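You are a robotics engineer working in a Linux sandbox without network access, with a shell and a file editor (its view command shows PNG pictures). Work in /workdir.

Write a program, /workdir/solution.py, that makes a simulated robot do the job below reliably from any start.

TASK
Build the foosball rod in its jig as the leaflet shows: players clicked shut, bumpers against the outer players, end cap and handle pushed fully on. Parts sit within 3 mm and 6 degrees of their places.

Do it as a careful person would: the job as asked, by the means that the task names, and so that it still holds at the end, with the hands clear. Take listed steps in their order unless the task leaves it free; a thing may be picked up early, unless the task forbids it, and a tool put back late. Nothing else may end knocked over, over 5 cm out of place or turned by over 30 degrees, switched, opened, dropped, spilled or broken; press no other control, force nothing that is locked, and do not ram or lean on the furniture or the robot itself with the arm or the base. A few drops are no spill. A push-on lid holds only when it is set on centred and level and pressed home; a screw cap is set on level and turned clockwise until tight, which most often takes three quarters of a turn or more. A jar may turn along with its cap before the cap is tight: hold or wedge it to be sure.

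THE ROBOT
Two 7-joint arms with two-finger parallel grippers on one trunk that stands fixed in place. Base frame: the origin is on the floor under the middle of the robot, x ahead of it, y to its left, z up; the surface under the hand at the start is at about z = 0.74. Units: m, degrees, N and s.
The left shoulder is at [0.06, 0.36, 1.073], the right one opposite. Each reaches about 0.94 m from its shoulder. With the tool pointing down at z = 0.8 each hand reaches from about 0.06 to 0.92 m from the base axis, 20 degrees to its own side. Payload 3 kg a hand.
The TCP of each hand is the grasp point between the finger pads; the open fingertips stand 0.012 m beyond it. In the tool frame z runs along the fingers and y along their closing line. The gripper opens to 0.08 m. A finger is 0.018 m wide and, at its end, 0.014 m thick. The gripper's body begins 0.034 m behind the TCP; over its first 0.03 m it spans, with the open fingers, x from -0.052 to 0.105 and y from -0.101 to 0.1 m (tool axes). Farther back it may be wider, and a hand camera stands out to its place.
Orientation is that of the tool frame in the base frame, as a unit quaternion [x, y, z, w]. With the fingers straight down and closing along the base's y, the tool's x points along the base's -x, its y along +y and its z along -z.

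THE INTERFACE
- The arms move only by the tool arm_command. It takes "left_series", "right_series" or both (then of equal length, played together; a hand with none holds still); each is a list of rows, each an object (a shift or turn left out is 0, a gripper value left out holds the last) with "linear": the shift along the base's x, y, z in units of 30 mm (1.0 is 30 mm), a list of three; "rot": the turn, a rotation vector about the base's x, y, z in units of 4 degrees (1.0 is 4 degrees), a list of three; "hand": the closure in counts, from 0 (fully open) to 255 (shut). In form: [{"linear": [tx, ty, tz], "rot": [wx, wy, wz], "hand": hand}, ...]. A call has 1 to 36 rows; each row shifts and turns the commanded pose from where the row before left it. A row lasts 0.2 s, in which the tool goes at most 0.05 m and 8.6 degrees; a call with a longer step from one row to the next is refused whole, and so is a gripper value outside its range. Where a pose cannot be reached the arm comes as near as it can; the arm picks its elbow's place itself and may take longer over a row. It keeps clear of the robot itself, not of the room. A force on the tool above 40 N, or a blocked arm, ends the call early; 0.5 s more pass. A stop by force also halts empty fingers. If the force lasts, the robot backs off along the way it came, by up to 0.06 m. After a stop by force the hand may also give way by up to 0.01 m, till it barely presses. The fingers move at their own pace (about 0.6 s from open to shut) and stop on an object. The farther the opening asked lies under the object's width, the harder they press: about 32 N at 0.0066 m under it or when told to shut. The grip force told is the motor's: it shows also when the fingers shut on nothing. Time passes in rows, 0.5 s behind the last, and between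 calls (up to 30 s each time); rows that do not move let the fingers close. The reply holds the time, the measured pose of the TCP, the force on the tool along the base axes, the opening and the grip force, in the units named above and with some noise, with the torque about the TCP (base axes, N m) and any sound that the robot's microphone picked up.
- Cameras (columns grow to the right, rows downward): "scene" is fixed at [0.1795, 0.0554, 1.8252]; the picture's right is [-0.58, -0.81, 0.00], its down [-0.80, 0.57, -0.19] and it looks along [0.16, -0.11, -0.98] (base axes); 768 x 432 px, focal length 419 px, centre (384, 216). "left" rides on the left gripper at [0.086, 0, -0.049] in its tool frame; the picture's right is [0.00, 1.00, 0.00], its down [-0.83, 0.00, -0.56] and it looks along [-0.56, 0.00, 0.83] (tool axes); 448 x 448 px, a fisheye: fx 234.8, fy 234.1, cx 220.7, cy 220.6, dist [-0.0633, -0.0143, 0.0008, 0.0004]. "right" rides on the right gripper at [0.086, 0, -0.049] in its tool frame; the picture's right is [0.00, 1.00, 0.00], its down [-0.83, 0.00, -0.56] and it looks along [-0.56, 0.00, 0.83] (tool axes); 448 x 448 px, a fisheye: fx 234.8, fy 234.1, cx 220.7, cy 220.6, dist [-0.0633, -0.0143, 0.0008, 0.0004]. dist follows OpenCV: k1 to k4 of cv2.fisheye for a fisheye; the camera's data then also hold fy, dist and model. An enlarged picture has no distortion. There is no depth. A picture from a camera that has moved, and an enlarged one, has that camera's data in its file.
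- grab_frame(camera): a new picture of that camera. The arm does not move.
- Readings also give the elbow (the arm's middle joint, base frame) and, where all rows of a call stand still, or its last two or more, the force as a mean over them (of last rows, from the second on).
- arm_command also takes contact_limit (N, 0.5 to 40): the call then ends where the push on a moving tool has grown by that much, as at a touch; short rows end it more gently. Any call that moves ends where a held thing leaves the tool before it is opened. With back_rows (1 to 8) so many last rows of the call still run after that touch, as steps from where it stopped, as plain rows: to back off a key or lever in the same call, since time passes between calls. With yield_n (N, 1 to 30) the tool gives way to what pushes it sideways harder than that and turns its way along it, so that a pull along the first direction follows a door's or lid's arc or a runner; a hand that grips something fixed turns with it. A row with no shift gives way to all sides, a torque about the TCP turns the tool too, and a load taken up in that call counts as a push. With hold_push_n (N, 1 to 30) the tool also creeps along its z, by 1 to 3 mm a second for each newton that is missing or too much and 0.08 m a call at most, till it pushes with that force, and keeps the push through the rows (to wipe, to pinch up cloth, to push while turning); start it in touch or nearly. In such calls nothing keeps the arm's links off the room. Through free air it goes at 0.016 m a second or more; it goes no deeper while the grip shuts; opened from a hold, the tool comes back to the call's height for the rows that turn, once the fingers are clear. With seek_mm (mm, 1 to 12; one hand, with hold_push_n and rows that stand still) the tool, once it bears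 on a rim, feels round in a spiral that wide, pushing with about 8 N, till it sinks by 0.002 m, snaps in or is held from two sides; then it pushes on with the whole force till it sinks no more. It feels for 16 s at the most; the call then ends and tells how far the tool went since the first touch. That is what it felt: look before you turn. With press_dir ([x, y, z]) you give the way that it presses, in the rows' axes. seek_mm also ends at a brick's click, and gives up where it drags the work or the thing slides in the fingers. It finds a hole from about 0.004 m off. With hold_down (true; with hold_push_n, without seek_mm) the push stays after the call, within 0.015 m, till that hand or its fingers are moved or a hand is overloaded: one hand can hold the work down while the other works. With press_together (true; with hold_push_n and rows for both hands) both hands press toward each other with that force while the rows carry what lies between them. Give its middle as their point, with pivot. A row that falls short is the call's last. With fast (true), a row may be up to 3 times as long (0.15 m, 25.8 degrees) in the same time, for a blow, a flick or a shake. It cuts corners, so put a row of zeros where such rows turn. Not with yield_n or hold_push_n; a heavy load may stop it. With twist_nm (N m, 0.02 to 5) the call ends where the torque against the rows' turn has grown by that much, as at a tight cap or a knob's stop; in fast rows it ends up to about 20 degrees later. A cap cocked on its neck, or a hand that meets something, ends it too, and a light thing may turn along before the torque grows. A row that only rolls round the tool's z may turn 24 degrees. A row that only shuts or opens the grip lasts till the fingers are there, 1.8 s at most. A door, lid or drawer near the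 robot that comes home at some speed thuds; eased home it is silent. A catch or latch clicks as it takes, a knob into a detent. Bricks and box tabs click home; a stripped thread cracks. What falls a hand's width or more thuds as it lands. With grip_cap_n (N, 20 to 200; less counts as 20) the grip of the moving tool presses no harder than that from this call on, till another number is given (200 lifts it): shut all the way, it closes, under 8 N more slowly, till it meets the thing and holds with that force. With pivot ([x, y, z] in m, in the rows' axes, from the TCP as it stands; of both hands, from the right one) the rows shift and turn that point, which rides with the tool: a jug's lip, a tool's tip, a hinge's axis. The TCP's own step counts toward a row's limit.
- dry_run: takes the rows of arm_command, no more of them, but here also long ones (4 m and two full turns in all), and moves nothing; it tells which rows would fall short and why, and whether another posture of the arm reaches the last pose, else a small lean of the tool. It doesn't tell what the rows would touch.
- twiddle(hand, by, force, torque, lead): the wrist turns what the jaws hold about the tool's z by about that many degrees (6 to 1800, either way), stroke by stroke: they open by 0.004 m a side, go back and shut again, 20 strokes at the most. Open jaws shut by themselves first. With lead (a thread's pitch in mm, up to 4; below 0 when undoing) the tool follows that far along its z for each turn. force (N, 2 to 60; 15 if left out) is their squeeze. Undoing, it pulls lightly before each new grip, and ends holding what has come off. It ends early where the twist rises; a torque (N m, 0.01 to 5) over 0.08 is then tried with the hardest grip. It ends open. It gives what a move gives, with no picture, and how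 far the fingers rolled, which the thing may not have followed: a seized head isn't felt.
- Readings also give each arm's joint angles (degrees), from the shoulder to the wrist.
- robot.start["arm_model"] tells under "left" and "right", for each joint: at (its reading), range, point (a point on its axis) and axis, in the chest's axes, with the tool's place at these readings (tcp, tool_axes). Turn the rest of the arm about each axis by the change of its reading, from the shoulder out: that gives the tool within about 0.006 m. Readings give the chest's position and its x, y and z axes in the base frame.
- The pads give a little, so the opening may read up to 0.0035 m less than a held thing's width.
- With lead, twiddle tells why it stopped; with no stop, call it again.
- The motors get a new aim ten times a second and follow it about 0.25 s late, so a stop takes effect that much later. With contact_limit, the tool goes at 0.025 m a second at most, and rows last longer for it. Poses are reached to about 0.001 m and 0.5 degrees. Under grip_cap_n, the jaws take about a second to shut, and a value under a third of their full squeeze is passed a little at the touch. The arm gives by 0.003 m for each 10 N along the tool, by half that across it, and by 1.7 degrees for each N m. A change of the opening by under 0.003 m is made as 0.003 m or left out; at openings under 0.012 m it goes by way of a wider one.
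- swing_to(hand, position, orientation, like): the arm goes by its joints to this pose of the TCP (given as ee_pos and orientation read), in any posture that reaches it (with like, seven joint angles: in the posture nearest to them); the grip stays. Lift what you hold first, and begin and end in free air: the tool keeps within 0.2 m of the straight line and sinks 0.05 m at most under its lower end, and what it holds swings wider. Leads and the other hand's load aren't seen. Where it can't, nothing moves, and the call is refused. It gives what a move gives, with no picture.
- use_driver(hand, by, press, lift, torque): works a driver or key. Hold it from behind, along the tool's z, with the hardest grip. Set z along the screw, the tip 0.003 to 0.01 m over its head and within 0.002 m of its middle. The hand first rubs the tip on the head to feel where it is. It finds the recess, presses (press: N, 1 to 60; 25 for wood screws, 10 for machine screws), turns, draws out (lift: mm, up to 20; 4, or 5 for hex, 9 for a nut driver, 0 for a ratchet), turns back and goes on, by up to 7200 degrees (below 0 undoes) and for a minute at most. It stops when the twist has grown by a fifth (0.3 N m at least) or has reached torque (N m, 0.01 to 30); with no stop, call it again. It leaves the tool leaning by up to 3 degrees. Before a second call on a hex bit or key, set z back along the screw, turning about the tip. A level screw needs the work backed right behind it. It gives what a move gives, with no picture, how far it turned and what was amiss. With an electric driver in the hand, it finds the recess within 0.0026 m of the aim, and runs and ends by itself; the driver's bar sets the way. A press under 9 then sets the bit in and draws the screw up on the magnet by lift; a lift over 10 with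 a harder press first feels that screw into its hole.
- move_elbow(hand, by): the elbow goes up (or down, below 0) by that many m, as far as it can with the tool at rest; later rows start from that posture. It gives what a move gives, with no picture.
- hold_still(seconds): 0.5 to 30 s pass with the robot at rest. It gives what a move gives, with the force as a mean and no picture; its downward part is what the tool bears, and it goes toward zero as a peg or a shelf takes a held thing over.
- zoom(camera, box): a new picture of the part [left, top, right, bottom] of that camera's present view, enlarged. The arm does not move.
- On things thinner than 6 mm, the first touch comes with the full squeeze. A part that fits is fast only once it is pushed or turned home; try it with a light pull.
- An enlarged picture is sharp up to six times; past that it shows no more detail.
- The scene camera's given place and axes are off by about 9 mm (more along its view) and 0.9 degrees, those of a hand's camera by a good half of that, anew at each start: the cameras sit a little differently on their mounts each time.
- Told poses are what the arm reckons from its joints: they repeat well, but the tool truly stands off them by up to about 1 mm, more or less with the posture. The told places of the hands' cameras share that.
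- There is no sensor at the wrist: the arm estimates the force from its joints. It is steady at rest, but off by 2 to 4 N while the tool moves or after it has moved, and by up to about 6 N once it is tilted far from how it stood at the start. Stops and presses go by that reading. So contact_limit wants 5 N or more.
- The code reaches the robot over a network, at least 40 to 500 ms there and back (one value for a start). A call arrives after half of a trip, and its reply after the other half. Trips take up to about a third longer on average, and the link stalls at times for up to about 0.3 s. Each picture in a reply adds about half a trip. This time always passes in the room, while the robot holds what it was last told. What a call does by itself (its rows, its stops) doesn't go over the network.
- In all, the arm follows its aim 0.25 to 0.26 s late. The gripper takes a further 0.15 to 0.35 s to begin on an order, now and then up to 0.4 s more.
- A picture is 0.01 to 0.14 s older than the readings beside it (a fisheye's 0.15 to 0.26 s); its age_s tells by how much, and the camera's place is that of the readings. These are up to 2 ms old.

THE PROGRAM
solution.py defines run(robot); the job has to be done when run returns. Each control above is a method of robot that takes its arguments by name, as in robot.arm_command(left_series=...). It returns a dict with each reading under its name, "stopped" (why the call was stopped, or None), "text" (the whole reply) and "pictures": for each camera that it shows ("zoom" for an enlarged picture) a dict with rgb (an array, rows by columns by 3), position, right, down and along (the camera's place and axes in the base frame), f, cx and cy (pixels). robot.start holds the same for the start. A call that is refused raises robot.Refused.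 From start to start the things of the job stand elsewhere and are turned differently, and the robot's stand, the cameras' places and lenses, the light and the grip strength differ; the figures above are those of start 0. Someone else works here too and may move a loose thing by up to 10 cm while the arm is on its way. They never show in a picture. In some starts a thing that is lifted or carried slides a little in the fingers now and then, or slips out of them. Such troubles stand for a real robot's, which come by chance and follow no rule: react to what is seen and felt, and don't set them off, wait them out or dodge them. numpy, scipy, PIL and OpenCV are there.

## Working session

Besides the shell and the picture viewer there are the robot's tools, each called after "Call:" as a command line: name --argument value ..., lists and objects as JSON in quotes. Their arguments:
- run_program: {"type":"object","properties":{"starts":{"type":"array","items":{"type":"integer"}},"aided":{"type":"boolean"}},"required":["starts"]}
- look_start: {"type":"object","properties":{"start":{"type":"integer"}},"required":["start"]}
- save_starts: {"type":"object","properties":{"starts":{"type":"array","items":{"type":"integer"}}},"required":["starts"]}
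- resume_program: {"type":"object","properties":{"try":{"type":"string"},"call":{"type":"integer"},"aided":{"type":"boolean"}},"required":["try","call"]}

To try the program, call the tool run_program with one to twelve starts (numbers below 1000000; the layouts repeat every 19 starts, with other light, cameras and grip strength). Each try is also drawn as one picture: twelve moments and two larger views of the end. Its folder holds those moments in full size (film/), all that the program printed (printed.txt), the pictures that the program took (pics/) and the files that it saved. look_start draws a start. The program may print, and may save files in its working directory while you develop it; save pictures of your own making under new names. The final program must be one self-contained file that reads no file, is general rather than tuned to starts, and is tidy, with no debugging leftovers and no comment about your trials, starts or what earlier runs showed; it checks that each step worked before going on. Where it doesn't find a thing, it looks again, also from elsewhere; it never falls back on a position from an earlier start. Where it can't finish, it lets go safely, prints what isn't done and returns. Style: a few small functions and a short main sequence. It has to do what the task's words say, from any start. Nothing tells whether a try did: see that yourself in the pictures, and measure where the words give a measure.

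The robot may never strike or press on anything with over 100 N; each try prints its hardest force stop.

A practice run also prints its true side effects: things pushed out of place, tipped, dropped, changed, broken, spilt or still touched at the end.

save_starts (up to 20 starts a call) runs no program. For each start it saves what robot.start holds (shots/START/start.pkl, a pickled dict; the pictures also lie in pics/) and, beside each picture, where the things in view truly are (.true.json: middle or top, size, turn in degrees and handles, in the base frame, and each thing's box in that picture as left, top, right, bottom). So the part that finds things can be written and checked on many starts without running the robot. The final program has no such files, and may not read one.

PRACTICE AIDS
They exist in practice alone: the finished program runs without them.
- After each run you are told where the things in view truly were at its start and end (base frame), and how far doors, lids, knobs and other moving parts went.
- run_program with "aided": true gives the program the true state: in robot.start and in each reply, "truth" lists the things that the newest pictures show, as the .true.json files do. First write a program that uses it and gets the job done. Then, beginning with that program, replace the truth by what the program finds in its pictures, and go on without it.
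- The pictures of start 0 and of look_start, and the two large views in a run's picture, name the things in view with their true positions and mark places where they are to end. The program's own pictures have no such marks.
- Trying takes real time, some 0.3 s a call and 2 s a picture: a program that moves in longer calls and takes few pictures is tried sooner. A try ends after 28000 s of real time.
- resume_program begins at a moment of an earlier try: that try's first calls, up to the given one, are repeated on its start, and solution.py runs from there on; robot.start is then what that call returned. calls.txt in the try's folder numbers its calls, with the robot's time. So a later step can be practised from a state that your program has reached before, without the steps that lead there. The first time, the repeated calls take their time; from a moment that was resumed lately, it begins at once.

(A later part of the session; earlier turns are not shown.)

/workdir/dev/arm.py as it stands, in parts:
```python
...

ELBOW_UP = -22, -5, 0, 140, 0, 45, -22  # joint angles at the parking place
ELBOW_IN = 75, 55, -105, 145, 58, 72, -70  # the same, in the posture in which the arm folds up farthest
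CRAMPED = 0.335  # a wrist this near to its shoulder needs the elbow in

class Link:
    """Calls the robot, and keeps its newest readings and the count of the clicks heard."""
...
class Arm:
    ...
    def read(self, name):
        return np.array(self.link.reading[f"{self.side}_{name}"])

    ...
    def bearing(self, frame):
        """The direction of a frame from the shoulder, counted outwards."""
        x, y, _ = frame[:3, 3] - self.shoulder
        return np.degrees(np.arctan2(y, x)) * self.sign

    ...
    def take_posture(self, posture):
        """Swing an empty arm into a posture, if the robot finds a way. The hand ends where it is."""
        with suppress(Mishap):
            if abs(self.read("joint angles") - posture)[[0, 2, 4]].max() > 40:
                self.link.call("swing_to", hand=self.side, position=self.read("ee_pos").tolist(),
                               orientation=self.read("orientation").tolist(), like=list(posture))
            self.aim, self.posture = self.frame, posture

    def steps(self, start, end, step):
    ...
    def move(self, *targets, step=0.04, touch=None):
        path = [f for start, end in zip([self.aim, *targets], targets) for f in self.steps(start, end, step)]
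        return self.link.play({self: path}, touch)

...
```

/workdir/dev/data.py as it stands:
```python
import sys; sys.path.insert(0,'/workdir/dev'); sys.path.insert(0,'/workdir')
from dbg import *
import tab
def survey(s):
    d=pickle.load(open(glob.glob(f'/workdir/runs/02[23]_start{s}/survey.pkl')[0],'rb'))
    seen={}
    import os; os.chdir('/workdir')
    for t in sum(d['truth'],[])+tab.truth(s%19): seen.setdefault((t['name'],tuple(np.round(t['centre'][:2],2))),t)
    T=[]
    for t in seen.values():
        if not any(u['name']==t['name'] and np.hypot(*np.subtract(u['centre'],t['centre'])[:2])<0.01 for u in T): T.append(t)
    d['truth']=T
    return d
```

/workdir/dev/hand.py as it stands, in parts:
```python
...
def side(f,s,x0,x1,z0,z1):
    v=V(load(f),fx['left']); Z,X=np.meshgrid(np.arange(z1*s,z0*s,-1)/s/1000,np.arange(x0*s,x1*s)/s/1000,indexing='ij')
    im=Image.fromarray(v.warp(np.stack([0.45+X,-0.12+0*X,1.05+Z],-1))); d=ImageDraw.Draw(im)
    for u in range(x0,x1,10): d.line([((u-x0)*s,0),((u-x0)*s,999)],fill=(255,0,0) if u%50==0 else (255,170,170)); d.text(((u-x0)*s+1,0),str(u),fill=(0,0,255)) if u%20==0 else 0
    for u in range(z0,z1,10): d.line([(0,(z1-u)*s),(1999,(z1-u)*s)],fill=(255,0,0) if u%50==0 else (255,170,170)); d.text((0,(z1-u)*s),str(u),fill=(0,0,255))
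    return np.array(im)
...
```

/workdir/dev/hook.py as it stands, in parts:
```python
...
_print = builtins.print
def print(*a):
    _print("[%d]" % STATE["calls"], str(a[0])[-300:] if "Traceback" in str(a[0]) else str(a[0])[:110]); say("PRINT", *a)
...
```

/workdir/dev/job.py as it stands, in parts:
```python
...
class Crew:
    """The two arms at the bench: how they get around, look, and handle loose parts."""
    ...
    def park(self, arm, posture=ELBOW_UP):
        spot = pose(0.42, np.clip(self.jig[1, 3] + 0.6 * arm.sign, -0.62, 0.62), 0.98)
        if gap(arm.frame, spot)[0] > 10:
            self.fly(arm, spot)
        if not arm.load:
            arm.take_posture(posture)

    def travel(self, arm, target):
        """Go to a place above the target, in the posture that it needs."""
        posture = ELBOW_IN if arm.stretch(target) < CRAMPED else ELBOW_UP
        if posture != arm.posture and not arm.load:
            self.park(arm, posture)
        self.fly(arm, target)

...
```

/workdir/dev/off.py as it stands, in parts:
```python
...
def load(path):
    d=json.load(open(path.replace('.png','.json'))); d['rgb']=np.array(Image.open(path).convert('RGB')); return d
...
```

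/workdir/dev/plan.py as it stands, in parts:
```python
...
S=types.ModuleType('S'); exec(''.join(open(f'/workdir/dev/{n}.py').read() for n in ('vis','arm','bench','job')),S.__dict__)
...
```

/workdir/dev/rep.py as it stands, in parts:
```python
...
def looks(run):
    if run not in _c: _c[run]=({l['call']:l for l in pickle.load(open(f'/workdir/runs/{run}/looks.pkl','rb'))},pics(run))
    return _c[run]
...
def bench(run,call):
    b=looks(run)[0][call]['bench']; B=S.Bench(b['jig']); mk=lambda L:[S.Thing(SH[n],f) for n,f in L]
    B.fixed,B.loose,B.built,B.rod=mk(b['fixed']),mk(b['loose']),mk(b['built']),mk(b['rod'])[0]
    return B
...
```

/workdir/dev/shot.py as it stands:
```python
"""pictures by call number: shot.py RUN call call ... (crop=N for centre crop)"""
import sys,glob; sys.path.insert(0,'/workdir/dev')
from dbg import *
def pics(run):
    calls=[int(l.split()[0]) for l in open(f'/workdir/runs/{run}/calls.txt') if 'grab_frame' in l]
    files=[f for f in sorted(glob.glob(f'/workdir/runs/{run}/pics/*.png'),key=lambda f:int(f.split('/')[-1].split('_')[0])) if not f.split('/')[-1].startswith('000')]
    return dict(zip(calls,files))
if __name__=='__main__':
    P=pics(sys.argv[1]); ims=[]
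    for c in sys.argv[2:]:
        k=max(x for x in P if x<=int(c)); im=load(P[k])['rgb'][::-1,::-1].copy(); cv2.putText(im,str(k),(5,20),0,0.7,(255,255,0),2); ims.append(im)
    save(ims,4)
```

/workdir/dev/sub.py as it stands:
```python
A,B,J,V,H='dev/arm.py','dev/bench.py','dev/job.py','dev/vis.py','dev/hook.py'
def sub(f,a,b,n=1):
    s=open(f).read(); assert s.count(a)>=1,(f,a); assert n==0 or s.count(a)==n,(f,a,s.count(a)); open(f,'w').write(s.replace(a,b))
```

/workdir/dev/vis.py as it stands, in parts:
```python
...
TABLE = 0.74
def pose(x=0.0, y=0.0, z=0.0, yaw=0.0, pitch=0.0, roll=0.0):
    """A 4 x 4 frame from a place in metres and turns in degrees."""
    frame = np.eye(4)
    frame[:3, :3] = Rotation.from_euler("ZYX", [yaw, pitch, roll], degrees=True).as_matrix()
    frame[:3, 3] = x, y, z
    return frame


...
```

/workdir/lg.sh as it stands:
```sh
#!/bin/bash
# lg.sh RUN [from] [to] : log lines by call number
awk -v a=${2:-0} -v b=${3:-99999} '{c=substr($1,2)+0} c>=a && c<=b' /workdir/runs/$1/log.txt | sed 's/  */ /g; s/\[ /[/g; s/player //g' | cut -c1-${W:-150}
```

View /workdir/pics/m.png

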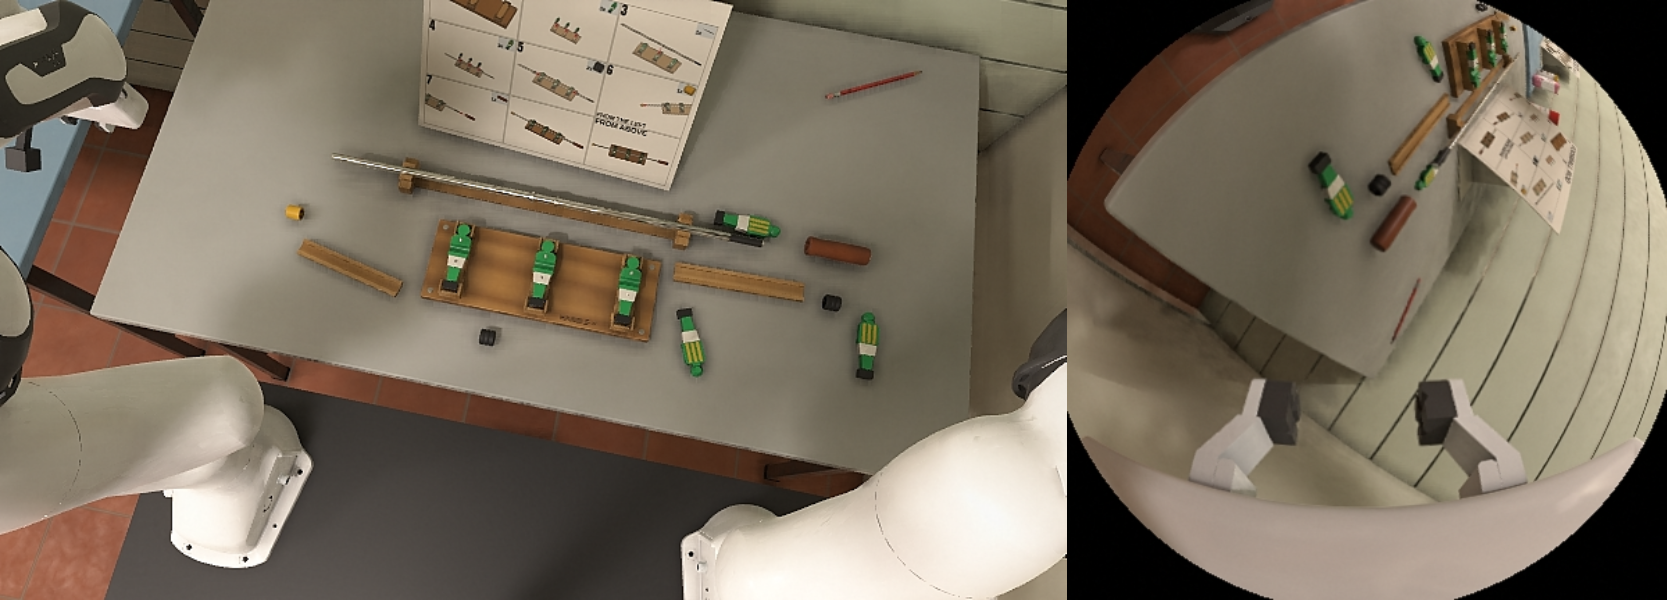

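Call:
resume_program --try "058_start65" --call 257

```text
start 65: the program ran to its end; ended at 407 s after 3 calls; force stops 0; side effects: none; picture: runs/061_start65/film.png
truly, at the start (base frame, m): player back middle [0.266, -0.019, 0.748], turned -121.0 degrees; player back middle [0.391, 0.464, 0.748], turned 87.0 degrees; player back middle [0.272, 0.17, 0.748], turned 173.0 degrees; steel rod middle [0.521, 0.02, 0.768], turned -1.0 degrees; rubber bumper middle [0.347, 0.25, 0.757], turned 77.0 degrees; rubber bumper middle [0.453, -0.228, 0.757], turned 2.0 degrees; end cap middle [0.367, 0.334, 0.756], turned -103.0 degrees; striped player front middle [0.347, -0.239, 0.745], turned 110.0 degrees; striped player front middle [0.554, -0.301, 0.745], turned 177.0 degrees; striped player front middle [0.332, -0.363, 0.745], turned -115.0 degrees; rod handle middle [0.457, -0.331, 0.76], turned 93.0 degrees; leaflet middle [0.698, 0.032, 0.873], turned -94.0 degrees; long parts rest middle [0.456, -0.298, 0.744], turned -88.0 degrees; rod rest middle [0.522, 0.02, 0.754], turned -91.0 degrees; short parts rest middle [0.357, 0.294, 0.744], turned -103.0 degrees; pencil middle [0.85, -0.48, 0.744], turned -62.0 degrees
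truly, at the end (base frame, m): player back middle [0.398, -0.13, 0.778], turned -90.0 degrees; player back middle [0.398, 0.13, 0.778], turned -90.0 degrees; player back middle [0.398, 0.0, 0.778], turned -90.0 degrees; steel rod middle [0.521, 0.02, 0.768], turned -1.0 degrees; rubber bumper middle [0.292, 0.062, 0.752], turned 0.0 degrees; rubber bumper middle [0.449, -0.44, 0.752], turned 180.0 degrees; end cap middle [0.428, 0.4, 0.75], turned 179.0 degrees; striped player front middle [0.347, -0.239, 0.745], turned 110.0 degrees; striped player front middle [0.554, -0.301, 0.745], turned 177.0 degrees; striped player front middle [0.396, -0.5, 0.745], turned -90.0 degrees; rod handle middle [0.534, -0.441, 0.755], turned 180.0 degrees; long parts rest middle [0.457, -0.298, 0.744], turned -88.0 degrees; short parts rest middle [0.359, 0.293, 0.744], turned -103.0 degrees
time: 406.0
left_ee_pos: [0.4192, 0.6003, 0.9799]
left_orientation: [0.0, 1.0, 0.002, 0.0]
left_contact_force: [-0.8, -0.2, 0.2]
left_ft_torque: [-0.07, -0.17, -0.07]
left_gripper_width: 0.0348
left_grip_force: 0.0
left_joint angles: [-26.4, -12.4, -7.4, 147.2, -2.5, 45.0, -31.9]
left_elbow: [0.066, 0.3749, 1.3991]
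right_ee_pos: [0.4194, -0.6, 0.9806]
right_orientation: [-0.001, 1.0, -0.002, 0.001]
right_contact_force: [-1.5, 2.3, -1.5]
right_ft_torque: [-0.21, -0.12, -0.09]
right_gripper_width: 0.0415
right_grip_force: 0.1
right_joint angles: [65.4, 56.8, -104.4, 142.2, 58.4, 72.0, -76.1]
right_elbow: [0.238, -0.163, 1.263]
right joints allow a turn about the tool's z of: [200.0, -160.0]
chest position: [0.0002, -0.0003, 1.0729]
chest axes: [[1.0, -0.0001, -0.0001], [0.0001, 1.0, 0.0], [0.0001, 0.0, 1.0]]
```

```bash
cd /workdir && cat > solution.py <<'EOF'
import numpy as np
def run(robot):
    def show(tag, r, side):
        extra = [l for l in r["text"].split("\n") if l.strip() and not l.startswith(("left_", "right_", "chest", "time", "right joints", "left joints"))]
        print(tag, side[0], np.round(r[side + "_joint angles"]).astype(int).tolist(), r[side + "_elbow"], r[side + "_ee_pos"], r["time"], extra)
    def elbow(side, by):
        try: show("elbow %+.2f" % by, robot.move_elbow(hand=side, by=by), side)
        except robot.Refused as e: print("refused", e)
    def go(side, v, n):
        show("go", robot.arm_command(**{side + "_series": [{"linear": list(np.array(v) / n / 0.03)}] * n}), side)
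    go("right", (0, 0.15, 0), 4)
    elbow("right", 0.3)
    elbow("right", 0.1)
    elbow("right", -0.05)
    elbow("right", 0.3)
    go("right", (0, 0.2, 0), 5)
    elbow("right", -0.05)
    elbow("right", 0.3)
    go("right", (0, -0.2, 0), 5)
    elbow("right", -0.05)
    elbow("right", 0.3)
    go("left", (0, -0.15, 0), 4)
    elbow("left", -0.05)
    elbow("left", 0.3)
    go("left", (0, 0.15, 0), 4)
    elbow("left", -0.05)
    elbow("left", 0.3)
EOF
```

```text
(no output)
```

Call:
resume_program --try "058_start65" --call 257

```text
start 65: the program ran to its end; ended at 433 s after 17 calls; force stops 0; side effects: none; picture: runs/062_start65/film.png
truly, at the start (base frame, m): player back middle [0.266, -0.019, 0.748], turned -121.0 degrees; player back middle [0.391, 0.464, 0.748], turned 87.0 degrees; player back middle [0.272, 0.17, 0.748], turned 173.0 degrees; steel rod middle [0.521, 0.02, 0.768], turned -1.0 degrees; rubber bumper middle [0.347, 0.25, 0.757], turned 77.0 degrees; rubber bumper middle [0.453, -0.228, 0.757], turned 2.0 degrees; end cap middle [0.367, 0.334, 0.756], turned -103.0 degrees; striped player front middle [0.347, -0.239, 0.745], turned 110.0 degrees; striped player front middle [0.554, -0.301, 0.745], turned 177.0 degrees; striped player front middle [0.332, -0.363, 0.745], turned -115.0 degrees; rod handle middle [0.457, -0.331, 0.76], turned 93.0 degrees; leaflet middle [0.698, 0.032, 0.873], turned -94.0 degrees; long parts rest middle [0.456, -0.298, 0.744], turned -88.0 degrees; rod rest middle [0.522, 0.02, 0.754], turned -91.0 degrees; short parts rest middle [0.357, 0.294, 0.744], turned -103.0 degrees; pencil middle [0.85, -0.48, 0.744], turned -62.0 degrees
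truly, at the end (base frame, m): player back middle [0.398, -0.13, 0.778], turned -90.0 degrees; player back middle [0.398, 0.13, 0.778], turned -90.0 degrees; player back middle [0.398, 0.0, 0.778], turned -90.0 degrees; steel rod middle [0.521, 0.02, 0.768], turned -1.0 degrees; rubber bumper middle [0.292, 0.062, 0.752], turned 0.0 degrees; rubber bumper middle [0.449, -0.44, 0.752], turned 180.0 degrees; end cap middle [0.428, 0.4, 0.75], turned 179.0 degrees; striped player front middle [0.347, -0.239, 0.745], turned 110.0 degrees; striped player front middle [0.554, -0.301, 0.745], turned 177.0 degrees; striped player front middle [0.396, -0.5, 0.745], turned -90.0 degrees; rod handle middle [0.534, -0.441, 0.755], turned 180.0 degrees; long parts rest middle [0.457, -0.298, 0.744], turned -88.0 degrees; short parts rest middle [0.359, 0.293, 0.744], turned -103.0 degrees
go r [93, 68, -110, 152, 62, 79, -60] [0.121, -0.0751, 1.2211] [0.4199, -0.4496, 0.9799] 407.4 []
elbow +0.30 r [136, 27, -148, 157, 18, 48, -28] [0.032, -0.2732, 1.3869] [0.4199, -0.4507, 0.9806] 409.3 ['right hand out of reach, approached as far as the arm can: row 1']
elbow +0.10 r [144, 25, -156, 157, 13, 47, -24] [0.0261, -0.2941, 1.391] [0.4202, -0.4502, 0.9807] 410.4 ['right hand out of reach, approached as far as the arm can: row 1']
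elbow -0.05 r [111, 40, -124, 155, 40, 56, -44] [0.064, -0.1801, 1.346] [0.4204, -0.4501, 0.9802] 412.0 []
elbow +0.30 r [144, 25, -157, 157, 13, 47, -24] [0.026, -0.295, 1.391] [0.4202, -0.4503, 0.9802] 413.6 ['right hand out of reach, approached as far as the arm can: row 1']
go r [144, 36, -125, 154, 36, 55, -10] [-0.021, -0.217, 1.3551] [0.42, -0.2501, 0.9796] 415.2 []
elbow -0.05 r [133, 48, -116, 153, 48, 63, -19] [-0.0301, -0.156, 1.3119] [0.4199, -0.2494, 0.9804] 416.4 []
elbow +0.30 r [154, 30, -136, 155, 27, 50, -3] [-0.0109, -0.262, 1.376] [0.4199, -0.2498, 0.9802] 417.8 ['right hand out of reach, approached as far as the arm can: row 1']
go r [126, 30, -139, 156, 26, 50, -34] [0.0419, -0.2428, 1.377] [0.4195, -0.4505, 0.9807] 419.4 []
elbow -0.05 r [107, 44, -120, 154, 44, 60, -48] [0.074, -0.1561, 1.3279] [0.42, -0.4497, 0.9803] 420.7 []
elbow +0.30 r [146, 25, -159, 157, 12, 47, -23] [0.0241, -0.3011, 1.3919] [0.4198, -0.4501, 0.9801] 422.4 ['right hand out of reach, approached as far as the arm can: row 1']
go l [-18, -24, 4, 158, 2, 46, -15] [0.0131, 0.339, 1.3963] [0.419, 0.4503, 0.9796] 423.8 []
elbow -0.05 l [-68, -39, 55, 155, 38, 56, -43] [0.061, 0.1849, 1.3488] [0.4194, 0.4498, 0.9799] 425.8 []
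elbow +0.30 l [-32, -25, 19, 158, 10, 46, -22] [0.022, 0.305, 1.3929] [0.4189, 0.4508, 0.9797] 427.4 ['left hand out of reach, approached as far as the arm can: row 1']
go l [-41, -12, 7, 147, 2, 45, -36] [0.076, 0.36, 1.399] [0.4185, 0.6009, 0.9798] 428.9 []
elbow -0.05 l [-104, -35, 70, 145, 40, 56, -64] [0.1741, 0.2279, 1.3489] [0.4191, 0.6003, 0.9801] 431.1 []
elbow +0.30 l [-76, -16, 42, 147, 15, 46, -45] [0.1058, 0.3159, 1.3931] [0.4187, 0.6008, 0.9798] 432.6 ['left hand out of reach, approached as far as the arm can: row 1']
```

```bash
cd /workdir && cat > dev/fk.py <<'EOF'
import pickle,glob,numpy as np
from scipy.spatial.transform import Rotation as R
from scipy.optimize import least_squares
M=pickle.load(open(glob.glob('/workdir/shots/*/start.pkl')[0],'rb'))['arm_model']
def fk(side,q):
    m=M[side]; T=np.eye(4); pts=[]
    for p,a,q0,qi in zip(m['point'],m['axis'],m['at'],q):
        p=np.array(p); a=np.array(a)/np.linalg.norm(a); pts.append(T[:3,:3]@p+T[:3,3])
        r=R.from_rotvec(a*np.radians(qi-q0)).as_matrix(); S=np.eye(4); S[:3,:3]=r; S[:3,3]=p-r@p; T=T@S
    up=np.array([0,0,1.073])
    return T[:3,:3]@m['tcp']+T[:3,3]+up, T[:3,:3]@np.array(m['tool_axes']).T, np.array(pts)+up
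def ik(side,pos,like,w=1e-3):
    A=np.diag([-1.,1,-1])
    f=lambda q:(lambda o:np.r_[(o[0]-pos)*1000,R.from_matrix(o[1]@A.T).as_rotvec(degrees=True)*5,w*(q-np.array(like))])(fk(side,q))
    return least_squares(f,like).x
def path(side,a,b):
    o=[fk(side,np.array(a)+(np.array(b)-a)*s) for s in np.linspace(0,1,21)]
    p=np.array([x[0] for x in o]); w=np.array([x[2][4:] for x in o])
    return 'off %.3f sink %.3f tool y %.2f..%.2f wrist y %.2f..%.2f'%(np.linalg.norm(p-p[0],axis=1).max(),p[0,2]-p[:,2].min(),p[:,1].min(),p[:,1].max(),w[...,1].min(),w[...,1].max())
if __name__=='__main__':
    np.set_printoptions(precision=3,suppress=True)
    print(fk('right',[11.6,16.8,-89.2,143.4,51.7,88.6,-79.3]))
    print(path('right',[65.4,56.8,-104.4,142.2,58.4,72.0,-76.1],[-25,-12,-9,147,-2,45,-32]))
    print(path('right',[67,51,-105,143,55,68,-73],[-25,-12,-9,147,-2,45,-32]))
    print(path('left',[68,48,-105,142,52,66,-72],[-26,-12,-7,147,-2,45,-32]))
    print(fk('left',[68,48,-105,142,52,66,-72])[0])
EOF
python dev/fk.py
```

```text
(array([ 0.255, -0.656,  0.936]), array([[-0.811,  0.268,  0.52 ],
       [ 0.572,  0.547,  0.611],
       [-0.121,  0.793, -0.597]]), array([[ 0.06 , -0.36 ,  1.073],
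       [ 0.06 , -0.36 ,  1.073],
       [ 0.149, -0.342,  1.376],
       [ 0.167, -0.422,  1.375],
       [ 0.157, -0.726,  1.126],
       [ 0.157, -0.726,  1.126],
       [ 0.203, -0.717,  0.995]]))
off 0.188 sink 0.160 tool y -0.61..-0.56 wrist y -0.63..-0.51
off 0.173 sink 0.151 tool y -0.61..-0.56 wrist y -0.63..-0.52
off 0.170 sink 0.149 tool y 0.56..0.61 wrist y 0.52..0.62
[0.425 0.599 0.983]
```

```bash
cd /workdir && cat > /tmp/f.py <<'EOF'
import sys; sys.path.insert(0,'/workdir/dev')
from fk import *
np.set_printoptions(precision=3,suppress=True)
def swivel(side,q):
    p=fk(side,q)[2]; u=p[4]-p[0]; u/=np.linalg.norm(u); e=p[3]-p[0]; e-=u*(e@u); z=np.array([0,0,1.])-u*u[2]
    return np.degrees(np.arctan2(np.cross(e,z)@u,e@z))
def iks(side,pos,sw,like):
    A=np.diag([-1.,1,-1])
    f=lambda q:(lambda o:np.r_[(o[0]-pos)*1000,R.from_matrix(o[1]@A.T).as_rotvec(degrees=True)*5,swivel(side,q)-sw])(fk(side,q))
    return least_squares(f,like).x
print(swivel('right',[67,51,-105,143,55,68,-73]),swivel('left',[68,48,-105,142,52,66,-72]),swivel('right',[-25,-12,-9,147,-2,45,-32]))
for pos in ([0.5,-0.6,0.98],[0.55,-0.6,0.98],[0.6,-0.6,0.98],[0.55,-0.62,1.05]):
    q0=iks('right',np.array(pos),0,[-25,10,0,120,0,50,-25]); print(pos,q0.round())
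    q=q0
    for sw in (15,30,45,55):
        q1=iks('right',np.array(pos),sw,q); print('  ',sw,q1.round(),fk('right',q1)[2][3],path('right',q0,q1),'| step',path('right',q,q1)[:22]); q=q1
EOF
python /tmp/f.py
```

```text
51.78014021622861 -48.80591231839612 -1.9659330471610126
[0.5, -0.6, 0.98] [-29.  -1.   0. 134.   0.  47. -29.]
   15 [-116.  -14.   86.  134.   19.   49.  -43.] [ 0.166 -0.329  1.38 ] off 0.042 sink 0.000 tool y -0.60..-0.60 wrist y -0.60..-0.54 | step off 0.042 sink 0.000 t
   30 [-119.  -29.   87.  132.   36.   55.  -54.] [ 0.204 -0.269  1.352] off 0.088 sink 0.000 tool y -0.60..-0.59 wrist y -0.60..-0.52 | step off 0.002 sink 0.000 t
   45 [-121.  -43.   86.  131.   49.   64.  -63.] [ 0.24  -0.22   1.307] off 0.132 sink 0.000 tool y -0.60..-0.58 wrist y -0.60..-0.50 | step off 0.002 sink 0.000 t
   55 [-122.  -53.   85.  130.   57.   71.  -68.] [ 0.261 -0.195  1.27 ] off 0.160 sink 0.000 tool y -0.60..-0.57 wrist y -0.60..-0.48 | step off 0.001 sink 0.000 t
[0.55, -0.6, 0.98] [-26.   6.  -0. 125.   0.  49. -26.]
   15 [ 40.  16. -68. 125.  19.  51. -39.] [ 0.197 -0.344  1.369] off 0.029 sink 0.028 tool y -0.60..-0.60 wrist y -0.60..-0.54 | step off 0.029 sink 0.028 t
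   30 [ 50.  30. -80. 123.  36.  57. -51.] [ 0.231 -0.285  1.341] off 0.074 sink 0.071 tool y -0.60..-0.59 wrist y -0.61..-0.53 | step off 0.007 sink 0.006 t
   45 [ 52.  44. -87. 122.  49.  65. -59.] [ 0.262 -0.237  1.299] off 0.121 sink 0.111 tool y -0.61..-0.59 wrist y -0.62..-0.52 | step off 0.003 sink 0.002 t
   55 [ 52.  53. -90. 121.  57.  72. -64.] [ 0.28  -0.213  1.264] off 0.152 sink 0.135 tool y -0.62..-0.59 wrist y -0.64..-0.52 | step off 0.001 sink 0.000 t
[0.6, -0.6, 0.98] [-24.  13.  -0. 116.   0.  51. -24.]
   15 [ 23.  19. -49. 115.  18.  53. -36.] [ 0.228 -0.358  1.353] off 0.019 sink 0.018 tool y -0.60..-0.60 wrist y -0.60..-0.55 | step off 0.019 sink 0.018 t
   30 [ 38.  32. -69. 114.  35.  59. -47.] [ 0.257 -0.302  1.327] off 0.059 sink 0.056 tool y -0.60..-0.60 wrist y -0.61..-0.54 | step off 0.010 sink 0.009 t
   45 [ 44.  45. -79. 112.  49.  67. -55.] [ 0.284 -0.256  1.287] off 0.105 sink 0.096 tool y -0.61..-0.60 wrist y -0.63..-0.53 | step off 0.005 sink 0.004 t
   55 [ 45.  54. -85. 111.  57.  73. -59.] [ 0.3   -0.233  1.255] off 0.136 sink 0.121 tool y -0.62..-0.60 wrist y -0.64..-0.52 | step off 0.002 sink 0.001 t
[0.55, -0.62, 1.05] [-28.   2.  -0. 119.   0.  59. -28.]
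   15 [ 50.  14. -82. 118.  16.  61. -39.] [ 0.179 -0.344  1.377] off 0.038 sink 0.037 tool y -0.62..-0.62 wrist y -0.63..-0.56 | step off 0.038 sink 0.037 t
   30 [ 53.  28. -89. 117.  31.  66. -50.] [ 0.216 -0.291  1.352] off 0.083 sink 0.081 tool y -0.63..-0.62 wrist y -0.64..-0.55 | step off 0.003 sink 0.002 t
   45 [ 52.  41. -93. 116.  44.  73. -58.] [ 0.252 -0.249  1.313] off 0.128 sink 0.122 tool y -0.64..-0.62 wrist y -0.65..-0.55 | step off 0.002 sink 0.001 t
   55 [ 51.  50. -96. 115.  51.  79. -63.] [ 0.274 -0.228  1.281] off 0.156 sink 0.146 tool y -0.65..-0.62 wrist y -0.67..-0.54 | step off 0.001 sink 0.000 t
```

```bash
cd /workdir && cat > /tmp/e.py <<'EOF'
exec(open('dev/sub.py').read())
sub(A,'''ELBOW_UP = -22, -5, 0, 140, 0, 45, -22  # joint angles at the parking place
ELBOW_IN = 75, 55, -105, 145, 58, 72, -70  # the same, in the posture in which the arm folds up farthest
''','''ELBOW_UP = 0, 11, 0, 118, 0, 51, 0  # joint angles for a parking place straight ahead of the shoulder
ELBOW_IN = 69, 49, -83, 113, 53, 70, -33  # the same, in the posture in which the arm folds up farthest
BETWEEN = 50, 19, -55, 117, 19, 53, -12
''')
sub(A,'''        """Swing an empty arm into a posture, if the robot finds a way. The hand ends where it is."""
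        with suppress(Mishap):
            if abs(self.read("joint angles") - posture)[[0, 2, 4]].max() > 40:
                self.link.call("swing_to", hand=self.side, position=self.read("ee_pos").tolist(),
                               orientation=self.read("orientation").tolist(), like=list(posture))
            self.aim, self.posture = self.frame, posture
''','''        """Swing an empty arm into a posture, if the robot finds a way. It goes in stages, which keeps the hand near its place."""
        with suppress(Mishap):
            for stage in (posture,) if posture is self.posture else (BETWEEN, posture):
                like = stage - self.bearing(self.frame) * np.array([1, 0, 0, 0, 0, 0, 1])
                if abs(self.read("joint angles") - like)[[0, 2, 4]].max() > 22:
                    self.link.call("swing_to", hand=self.side, position=self.read("ee_pos").tolist(),
                                   orientation=self.read("orientation").tolist(), like=like.tolist())
                    self.aim = self.frame
            self.posture = posture
''')
sub(J,"spot = pose(0.42, np.clip(","spot = pose(0.6, np.clip(")
EOF
python /tmp/e.py && cat > dev/exp22.py <<'EOF'

def run(robot):
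    crew = Crew(robot)
    crew.jig = pose(0.41, 0, TABLE)
    crew.right.posture = ELBOW_IN
    def show(tag, arm):
        _print(tag, arm.side[0], np.round(arm.read("joint angles")).astype(int).tolist(), np.round(arm.read("elbow"), 2), crew.link.reading["time"])
    old = Link.call
    def call(self, control, **a):
        t = self.reading["time"]; r = old(self, control, **a)
        if control == "swing_to": _print("   swing %.1fs" % (r["time"] - t), np.round(r[a["hand"] + "_joint angles"]).astype(int).tolist(), r["stopped"] or "")
        return r
    Link.call = call
    for arm in crew.arms[::-1]:
        arm.jig = crew.jig
        crew.park(arm); show("parked", arm)
        for target in (pose(0.27, 0.17 * arm.sign, 0.83, 30 * arm.sign), pose(0.3, 0.5 * arm.sign, 0.83, -90 * arm.sign)):
            crew.park(arm, ELBOW_IN)
            arm.move(pose(-0.18) @ arm.aim); show("old park", arm)
            crew.travel(arm, target); show("target", arm)
            crew.park(arm); show("parked", arm)
EOF
cat dev/{vis,arm,bench,job,hook}.py dev/exp22.py > solution.py
```

```text
(no output)
```

Call:
resume_program --try "058_start65" --call 257

```text
start 65: the program ran to its end; ended at 493 s after 32 calls; force stops 0; side effects: none; picture: runs/063_start65/film.png
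truly, at the start (base frame, m): player back middle [0.266, -0.019, 0.748], turned -121.0 degrees; player back middle [0.391, 0.464, 0.748], turned 87.0 degrees; player back middle [0.272, 0.17, 0.748], turned 173.0 degrees; steel rod middle [0.521, 0.02, 0.768], turned -1.0 degrees; rubber bumper middle [0.347, 0.25, 0.757], turned 77.0 degrees; rubber bumper middle [0.453, -0.228, 0.757], turned 2.0 degrees; end cap middle [0.367, 0.334, 0.756], turned -103.0 degrees; striped player front middle [0.347, -0.239, 0.745], turned 110.0 degrees; striped player front middle [0.554, -0.301, 0.745], turned 177.0 degrees; striped player front middle [0.332, -0.363, 0.745], turned -115.0 degrees; rod handle middle [0.457, -0.331, 0.76], turned 93.0 degrees; leaflet middle [0.698, 0.032, 0.873], turned -94.0 degrees; long parts rest middle [0.456, -0.298, 0.744], turned -88.0 degrees; rod rest middle [0.522, 0.02, 0.754], turned -91.0 degrees; short parts rest middle [0.357, 0.294, 0.744], turned -103.0 degrees; pencil middle [0.85, -0.48, 0.744], turned -62.0 degrees
truly, at the end (base frame, m): player back middle [0.398, -0.13, 0.778], turned -90.0 degrees; player back middle [0.398, 0.13, 0.778], turned -90.0 degrees; player back middle [0.398, 0.0, 0.778], turned -90.0 degrees; steel rod middle [0.521, 0.02, 0.768], turned -1.0 degrees; rubber bumper middle [0.292, 0.062, 0.752], turned 0.0 degrees; rubber bumper middle [0.449, -0.44, 0.752], turned 180.0 degrees; end cap middle [0.428, 0.4, 0.75], turned 179.0 degrees; striped player front middle [0.347, -0.239, 0.745], turned 110.0 degrees; striped player front middle [0.554, -0.301, 0.745], turned 177.0 degrees; striped player front middle [0.396, -0.5, 0.745], turned -90.0 degrees; rod handle middle [0.534, -0.441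, 0.755], turned 180.0 degrees; lid middle [0.87, 0.54, 0.893], turned -80.0 degrees; penetrating oil can middle [0.87, 0.54, 0.821], turned -80.0 degrees; pencil middle [0.85, -0.48, 0.744], turned -62.0 degrees; long parts rest middle [0.457, -0.298, 0.744], turned -88.0 degrees; bag of sugar middle [0.87, 0.9, 0.809], turned -102.0 degrees
   swing 1.8s [25, 21, -52, 114, 20, 55, -37] 
   swing 2.2s [-22, 13, -2, 115, 0, 52, -24] 
parked r [-22, 13, -2, 115, 0, 52, -24] [ 0.2  -0.42  1.36] 412.2
   swing 2.2s [24, 21, -52, 114, 20, 54, -37] 
   swing 2.4s [44, 46, -80, 112, 49, 68, -55] 
old park r [70, 44, -106, 143, 48, 62, -69] [ 0.2  -0.2   1.32] 419.1
target r [156, 59, -86, 169, 87, 59, 19] [-0.16 -0.17  1.23] 423.4
   swing 1.6s [26, 21, -53, 115, 21, 55, -38] 
   swing 2.3s [-24, 13, -1, 115, 0, 52, -24] 
parked r [-24, 13, -1, 115, 0, 52, -24] [ 0.2  -0.42  1.36] 432.2
   swing 2.4s [26, 22, -53, 114, 22, 55, -38] 
   swing 1.7s [44, 46, -80, 111, 50, 68, -55] 
old park r [70, 43, -106, 143, 48, 62, -69] [ 0.2  -0.2   1.32] 437.9
target r [94, 17, -106, 173, 56, 20, -157] [ 0.13 -0.28  1.38] 442.0
   swing 1.6s [26, 21, -53, 114, 20, 54, -38] 
   swing 2.2s [-22, 13, -2, 115, 0, 52, -24] 
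parked r [-22, 13, -2, 115, 0, 52, -24] [ 0.2  -0.42  1.36] 450.4
parked l [-21, 13, -3, 116, 1, 51, -25] [0.2  0.42 1.36] 453.5
   swing 2.4s [27, 21, -54, 115, 22, 54, -39] 
   swing 1.8s [44, 46, -80, 112, 50, 68, -56] 
old park l [70, 42, -106, 143, 48, 62, -69] [0.2  0.2  1.32] 460.1
target l [156, 59, -86, 169, 87, 59, 20] [-0.16  0.17  1.23] 465.0
   swing 1.7s [26, 21, -53, 114, 21, 55, -38] 
   swing 2.3s [-23, 13, -1, 115, 0, 52, -24] 
parked l [-23, 13, -1, 115, 0, 52, -24] [0.2  0.42 1.36] 473.9
   swing 2.4s [26, 22, -54, 114, 21, 55, -38] 
   swing 1.7s [44, 46, -80, 112, 49, 68, -55] 
old park l [70, 43, -106, 143, 48, 63, -69] [0.2  0.2  1.32] 480.4
target l [94, 17, -107, 173, 56, 20, -158] [0.13 0.29 1.38] 484.4
   swing 1.5s [26, 21, -53, 115, 20, 54, -38] 
   swing 2.3s [-22, 13, -2, 115, 0, 52, -24] 
parked l [-22, 13, -2, 115, 0, 52, -24] [0.2  0.42 1.36] 492.8
```

```bash
cd /workdir && sed -i 's/^ELBOW_IN = 69, 49, -83, 113, 53, 70, -33/ELBOW_IN = 70, 55, -86, 112, 58, 74, -36/' dev/arm.py; W=150 ./lg.sh 058_start66 0 545 | grep -v "fit\|feel" | head -90; python - <<'EOF'
import pickle
L=pickle.load(open('/workdir/runs/058_start66/looks.pkl','rb'))
last=None
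for l in L:
    t=[t['centre'] for t in l['truth'] or [] if t['name']=='short parts rest']
    if t and (last is None or abs(t[0][0]-last[0])+abs(t[0][1]-last[1])>0.004): print(l['call'],t); last=t[0]
EOF
```

```text
[0 0s] STEP finding the jig
[17 30s] STEP finding the jig
[30 52s] STEP finding the parts
[43 70s] new back [-38.7 473.7 0. 151.7 0. 0. ] err [-0.7 -1.1 0. ] yaw -0.3 tilt 0
[43 70s] new back [-91.3 250.4 0. -59.7 0. 0. ] err [-0.8 -1.4 0. ] yaw 0.3 tilt 0
[43 70s] new back [-170.7 269.9 0. 91.9 0. 0. ] err [-0.6 -2.2 0. ] yaw -0.1 tilt 0
[43 70s] new front [-11.8 -426.4 0. 91. 0. 0. ] err [0.4 -0.5 0.5] yaw 0.1 tilt 0
[43 70s] new front [-117.7 -245.4 0. -123.2 0. 0. ] err [0.7 0.5 0.5] yaw -0.2 tilt 0
[43 70s] new front [-140.2 -29.3 0. 112.8 0. 0. ] err [0.3 -1.5 0.5] yaw -0.1 tilt 0
[43 70s] new handle [77.1 -392.9 20. 62.6 0. 0. ] err [-0.9 1.1 -0. ] yaw -1.4 tilt 90
[43 70s] new end cap [2.4 342. 15.5 -98.4 0. 0. ] err [-1. -1.1 -0.5] yaw -1.4 tilt 89
[43 70s] new bumper [124. -301.8 17. 72.6 0. 0. ] err [-0. 0.3 -0. ] yaw 9.7 tilt 90
[43 70s] new bumper [-8.8 256.2 17. -97.2 0. 0. ] err [-0.2 -0.9 -0. ] yaw -0.2 tilt 90
[43 70s] STEP back
[43 70s] take back [-91.3 250.4 0. -59.7 0. 0. ] left grip [2.5 0. ] open 46 slide [0. 0. 0.]
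[69 103s] STEP back
[69 103s] take back [-170.8 270.6 0. 92. 0. 0. ] right grip [2.5 0. ] open 46 slide [0. 0. 0.]
[93 138s] STEP back
[93 138s] take back [-38.7 473.7 0. 151.7 0. 0. ] left grip [2.5 180. ] open 46 slide [0. 0. 0.]
[104 154s] lay_down back [-20. 480. 0. -90. 0. 0.]
[111 165s] take back [-20.4 477.3 0. -89.9 0. 0. ] left grip [2.5 0. ] open 46 slide [0. 0. 0.]
[136 197s] STEP making room for the rod
[136 197s] take bumper [-7.5 256.5 17. -90.2 0. 0. ] left grip [-2. 0.] open 40 slide [0. 0. 0.]
[147 212s] lay_down bumper [-120. 260. 12. -90. 0. 0.]
[154 221s] take front [-117.7 -245.4 0. -123.2 0. 0. ] right grip [18. 180.] open 46 slide [0. 0. 0.]
[156 230s] swing right [63. 50. -103. 140. 54. 67. -75.]
[167 244s] lay_down front [-80. -400. 0. 90. 0. 0.]
[174 256s] take front [-140.2 -29.3 0. 112.8 0. 0. ] right grip [18. 0.] open 46 slide [0. 0. 0.]
[184 273s] lay_down front [-120. 40. 0. 90. 0. 0.]
[191 283s] STEP rod
[193 292s] swing right [-27. -10. -9. 145. -2. 45. -35.]
[218 326s] STEP front
[218 326s] take front [-119.3 39.6 0. 89.2 0. 0. ] right grip [18. 0.] open 46 slide [0. 0. 0.]
[231 346s] note [] stopped in row 14 (right hand): the held thing left the tool; the commanded pose is now the measured one
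[231 346s] PRINT front: the part has left the fingers
[231 346s] recover 
[247 372s] examine front [-10.4 115.5 13.7 12.3 0. 0. ] 4 views
[247 372s] -> front LOST [-10.4 115.5 13.7 12.3 0. 0. ] err [-1.4 13.9 -22.8] yaw -14.7 tilt 27
[253 389s] new front [-15.7 112.2 13.7 41. 0. 0. ] err [-4. 5.3 -22.8] yaw 14.0 tilt 27
[255 396s] swing left [-15. -23. 1. 158. 0. 46. -14.]
[263 409s] examine front [-15.7 112.2 13.7 41. 0. 0. ] 4 views
[263 409s] -> front LOST [-15.7 112.2 13.7 41. 0. 0. ] err [-4. 5.3 -22.8] yaw 14.0 tilt 27
[266 421s] new end cap [-25.1 96.9 24.2 -68.9 0. 0. ] err [-28.4 -246.1 8.2] yaw 41.1 tilt 89
[275 439s] examine end cap [-25.1 96.9 24.2 -68.9 0. 0. ] 4 views
[275 439s] -> end cap LOST [-25.1 96.9 24.2 -68.9 0. 0. ] err [-28.4 -246.1 8.2] yaw 41.1 tilt 89
[285 464s] new back [-66.2 124.4 13.7 127.3 0. 0. ] err [-47.3 -15.2 -16.3] yaw 37.3 tilt 0
[292 479s] examine back [-66.2 124.4 13.7 127.3 0. 0. ] 3 views
[292 479s] -> front stray [-8.3 104.4 41.4 32.3 -23.4 -13.8] err [0.6 -0.6 -0.5] yaw 5.3 tilt 27
[292 479s] take front [-8.3 104.4 41.4 32.3 0. 0. ] right grip [14.4 0. ] open 46 slide [0. 0. 0.]
[306 502s] lay_down front [-120. 60. 27.8 90. 0. 0. ]
[315 523s] swing right [-29. -10. -8. 145. -1. 45. -35.]
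[323 538s] examine front [-120.1 60.1 27.8 90. -0.2 0. ] 4 views
[323 538s] -> front [-118.2 62.6 0. 89.8 0. 0. ] err [0.5 -0.5 0.5] yaw -0.2 tilt 0
[323 538s] take front [-118.2 62.6 0. 89.8 0. 0. ] right grip [18. 0.] open 46 slide [0. 0. 0.]
[325 547s] swing left [-15. -23. 1. 158. 1. 46. -15.]
[347 578s] note ['heard: snap'] stopped in row 11 (right hand): the force on the tool changed by as much as was asked; the commanded pose now lies on 
[348 579s] STEP front
[348 579s] take front [-80.9 -398.6 0. 90.2 0. 0. ] right grip [18. 0.] open 46 slide [0. 0. 0.]
[371 610s] note ['heard: snap'] stopped in row 11 (right hand): the force on the tool changed by as much as was asked; the commanded pose now lies on 
[372 611s] STEP front
[372 611s] take front [-12.3 -426.4 0. 90.3 0. 0. ] right grip [18. 0.] open 46 slide [0. 0. 0.]
[399 646s] note ['heard: snap'] stopped in row 12 (right hand): the force on the tool changed by as much as was asked; the commanded pose now lies on 
[400 647s] STEP bumpers
[400 647s] take bumper [-121.1 260.5 12. -90.5 0. 0. ] left grip [-2. 0.] open 40 slide [0. 0. 0.]
[435 703s] take bumper [124. -301.8 17. 72.6 0. 0. ] right grip [-2. 0.] open 40 slide [0. 0. 0.]
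[467 755s] press_home bumper
[483 777s] STEP end cap and handle
[483 777s] drag end cap
[499 810s] examine end cap [89.5 392.8 15.5 -96.4 0. 0. ] 4 views
[499 810s] -> end cap [1.8 341.6 15.5 -99.8 0. 0. ] err [-0.6 -2.4 -0.5] yaw 33.2 tilt 89
[499 810s] drag end cap
[514 840s] examine end cap [88.4 391.5 15.5 -99.8 0. 0. ] 4 views
[514 840s] -> end cap stray [1.7 342.8 16.8 -106.4 14.7 -4.6] err [0.3 -3.2 0.8] yaw -42.4 tilt 89
[514 840s] drag end cap
[529 871s] examine end cap [88.4 392.8 16.8 -106.4 0. 0. ] 4 views
[529 871s] -> end cap [-1.5 344.6 15.5 -101. 0. 0. ] err [0. -3.5 -0.5] yaw -1.9 tilt 90
[529 871s] drag end cap
[535 884s] PRINT end cap and handle: there is no way to take a end cap
[535 884s] recover 
4 [[0.457, 0.152, 0.744]]
523 [[0.454, 0.155, 0.744]]
717 [[0.459, 0.157, 0.744]]
732 [[0.55, 0.204, 0.744]]
```

```bash
cd /workdir && cat dev/plan.py | head -60; cat > /tmp/f.py <<'EOF'
import sys; sys.path.insert(0,'/workdir/dev')
from rep import *
run='058_start66'
L=looks(run)[0]
print([c for c in L if 125<c<150])
B=bench(run,135 if 135 in L else max(c for c in L if c<=136))
for t in B.fixed+B.loose+[B.rod]: print(t.shape.name,six(S.inv(B.jig)@t.frame))
EOF
python /tmp/f.py
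```

```text
import sys,time,types,pickle; sys.path.insert(0,'/workdir/dev'); sys.path.insert(0,'/workdir')
from data import *
S=types.ModuleType('S'); exec(''.join(open(f'/workdir/dev/{n}.py').read() for n in ('vis','arm','bench','job')),S.__dict__)
NAMES={'player back':S.BACK,'striped player front':S.FRONT,'rubber bumper':S.BUMPER,'end cap':S.CAP,'rod handle':S.HANDLE}
class R: pass
import os
def layout(s):
    f=f'/tmp/lay{s}.pkl'
    if not os.path.exists(f):
        d=survey(s); exec('',{})
        pickle.dump((d['truth'],d['right'][0]),open(f,'wb'))
    return pickle.load(open(f,'rb'))
def make(s):
    truth,jig=layout(s); T={t['name']:t for t in truth}
    if s==22: jig=S.pose(*pickle.load(open('/workdir/dev/jigs.pkl','rb'))[3][:2,3],0.74) if 0 else jig
    jig=S.pose(round(jig[0,3],2),round(jig[1,3],2),0.74)
    r=R(); r.start=pickle.load(open(f'/workdir/shots/{s%19}/start.pkl','rb'))
    c=S.Crew(r); c.jig=c.left.jig=c.right.jig=jig; B=c.bench=S.Bench(jig)
    L=T['rod rest']; Rr=S.pose(*L['centre'][:2],0.74,L['yaw']+90); B.fixed+=[S.Thing(S.ROD_REST,Rr)]; B.rod=S.Thing(S.ROD,Rr@S.pose(z=0.028))
    L=T['leaflet']; B.fixed.append(S.Thing(S.LEAFLET,S.pose(*L['centre'][:2],0.74,L['yaw']+90)@S.pose(-0.0965)))
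    for n,sh in zip(('short parts rest','long parts rest'),S.RESTS): B.fixed.append(S.Thing(sh,S.pose(*T[n]['centre'][:2],0.74,T[n]['yaw'])))
    for t in truth:
        if t['name'] in NAMES:
            sh=NAMES[t['name']]
            if sh in (S.BACK,S.FRONT): F=S.pose(*t['centre'][:2],0.74,t['yaw']+90)@S.pose(0.012)
            else:
                near=min(B.fixed[3:],key=lambda f:np.linalg.norm(f.frame[:2,3]-t['centre'][:2]))
                F=S.pose(*t['centre'],six(near.frame)[3])
                if F[:2,0]@(jig-F)[:2,3]<0: F=F@S.pose(yaw=180)
            B.loose.append(S.Thing(sh,F))
    for t in B.loose: t.sure=True
    return c
def sim(s,c=None):
    c=c or make(s); B=c.bench; log=[]; jig=c.jig
    def take(thing,pick):
        log.append('%s%s(%d%s%s%s)'%(thing.shape.name.split()[-1][:3],pick.arm.side[0].upper(),round(pick.grip.frame[0,3]*1000),'f'*int(pick.grip.frame[0,0]<0),'n'*(pick.grip.opening-pick.grip.width<12),' slide%d'%round(np.linalg.norm(pick.slide)*1000) if pick.slide.any() else ''))
        B.loose.remove(thing); pick.arm.load=thing
    def lay(arm,spot):
        log.append('->%s'%six(S.inv(jig)@spot)[[0,1,3]].astype(int)); arm.load.frame=spot; B.loose.append(arm.load); arm.load=None
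    c.take,c.lay_down=take,lay
    try:
        for n in S.NESTS: c.fetch(S.BACK,jig@n,c.arms); B.built.append(S.Thing(S.BACK,jig@n))
        log.append('|'); S.clear_lane(c)
        for a in c.arms: h=six(S.rod_hold(c,a)); log.append('rod%d/%d'%(h[1],round(abs(h[5]))))
        B.rod.frame=jig@S.AXIS
        for n in S.NESTS[::-1]: c.fetch(S.FRONT,jig@n@S.pose(z=S.HALF),c.arms); B.built.append(S.Thing(S.FRONT,jig@n@S.pose(z=S.HALF)))
        for sh,a in ((S.BUMPER,c.left),(S.BUMPER,c.right),(S.CAP,c.left),(S.HANDLE,c.right)):
            g=jig@S.seat(sh,a.sign); c.fetch(sh,g,[a]); B.built.append(S.Thing(sh,g))
    except S.Mishap as m: log.append('!!!!! '+str(m))
    return log
if __name__=='__main__':
  for s in range(19,38):
    t0=time.time(); log=sim(s); print(s%19,*log,'%.0fs'%(time.time()-t0))
[126, 136, 139, 141]
jig [ 0.  0.  0. -0.  0.  0.]
rod rest [110.01  98.85   0.    -0.69   0.     0.  ]
leaflet [239.85 -80.73   0.   -12.03   0.     0.  ]
short rest [ -2.92 300.66   0.    83.01   0.     0.  ]
long rest [  95.59 -366.38    0.     63.6     0.      0.  ]
player front [ -11.84 -426.45    0.     91.04    0.      0.  ]
player front [-117.75 -245.41    0.   -123.25    0.      0.  ]
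player front [-140.17  -29.3     0.    112.83    0.      0.  ]
handle [  77.12 -392.91   20.     62.57    0.      0.  ]
end cap [ 10.75 346.08  10.5  -93.65   0.     0.  ]
bumper [ 124.03 -301.76   17.     72.64    0.      0.  ]
bumper [ -7.55 256.53  17.   -90.18   0.     0.  ]
player back [  1.02 129.82  30.71   0.41  -0.12   0.16]
rod [110.01  98.85  28.    -0.69   0.     0.  ]
```

```bash
cd /workdir && python - <<'EOF'
import pickle,glob,numpy as np
n=0
for f in sorted(glob.glob('runs/0[3-5]*/looks.pkl')):
    L=pickle.load(open(f,'rb')); first={}; worst={}
    if not L or not L[0]['truth']: continue
    n+=1
    for l in L:
        for t in l['truth'] or []:
            if t['name'] in ('short parts rest','long parts rest','rod rest','leaflet'):
                p=first.setdefault(t['name'],t); d=np.linalg.norm(np.subtract(p['centre'],t['centre']))*1000; a=abs((p['yaw']-t['yaw']+90)%180-90)
                if d>8 or a>4: worst.setdefault(t['name'],(l['call'],round(d),a))
    if worst: print(f[5:-10],worst)
print(n)
EOF
grep -h "gone" runs/04[7-9]*/log.txt runs/05[5-8]*/log.txt | awk '{print $1,$4,$5}' | tr '\n' ';' | cut -c1-1500
```

```text
036_start12 {'leaflet': (465, 14, 3.0)}
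036_start6 {'short parts rest': (173, 9, 5.0)}
[196 player front;[183 player front;[178 player back;[132 player front;[93 bumper [144.3;Traceback (most recent call last):
  File "<stdin>", line 8, in <module>
KeyError: 'truth'
```

```bash
cd /workdir && python - <<'EOF'
import pickle,glob,numpy as np
n=0
for f in sorted(glob.glob('runs/0[3-5]*/looks.pkl')):
    L=pickle.load(open(f,'rb')); first={}; worst={}
    if not L or not L[0].get('truth'): continue
    n+=1
    for l in L:
        for t in l.get('truth') or []:
            if t['name'] in ('short parts rest','long parts rest','rod rest','leaflet'):
                p=first.setdefault(t['name'],t); d=np.linalg.norm(np.subtract(p['centre'],t['centre']))*1000; a=abs((p['yaw']-t['yaw']+90)%180-90)
                if d>8 or a>4: worst.setdefault(t['name'],(l['call'],round(d),a))
    # parts that moved before the first take
    early=[l for l in L if l['call']<=50 and l.get('truth')]
    seen={}
    for l in early:
        for t in l['truth']:
            seen.setdefault(t['name'],[])
            if all(np.linalg.norm(np.subtract(t['centre'],c))>0.01 for c,_ in seen[t['name']]): seen[t['name']].append((t['centre'],l['call']))
    mv={k:[c for _,c in v] for k,v in seen.items() if len(v)>{'player back':3,'striped player front':3,'rubber bumper':2}.get(k,1)}
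    if worst or mv: print(f[5:-10],worst,mv)
print(n)
EOF
```

```text
036_start12 {'leaflet': (465, 14, 3.0)} {}
036_start6 {'short parts rest': (173, 9, 5.0)} {}
043_start4 {'short parts rest': (69, 37, 2.0)} {}
045_start0 {'long parts rest': (148, 11, 1.0)} {}
058_start66 {'short parts rest': (732, 107, 1.0), 'rod rest': (906, 15, 4.0)} {}
70
```

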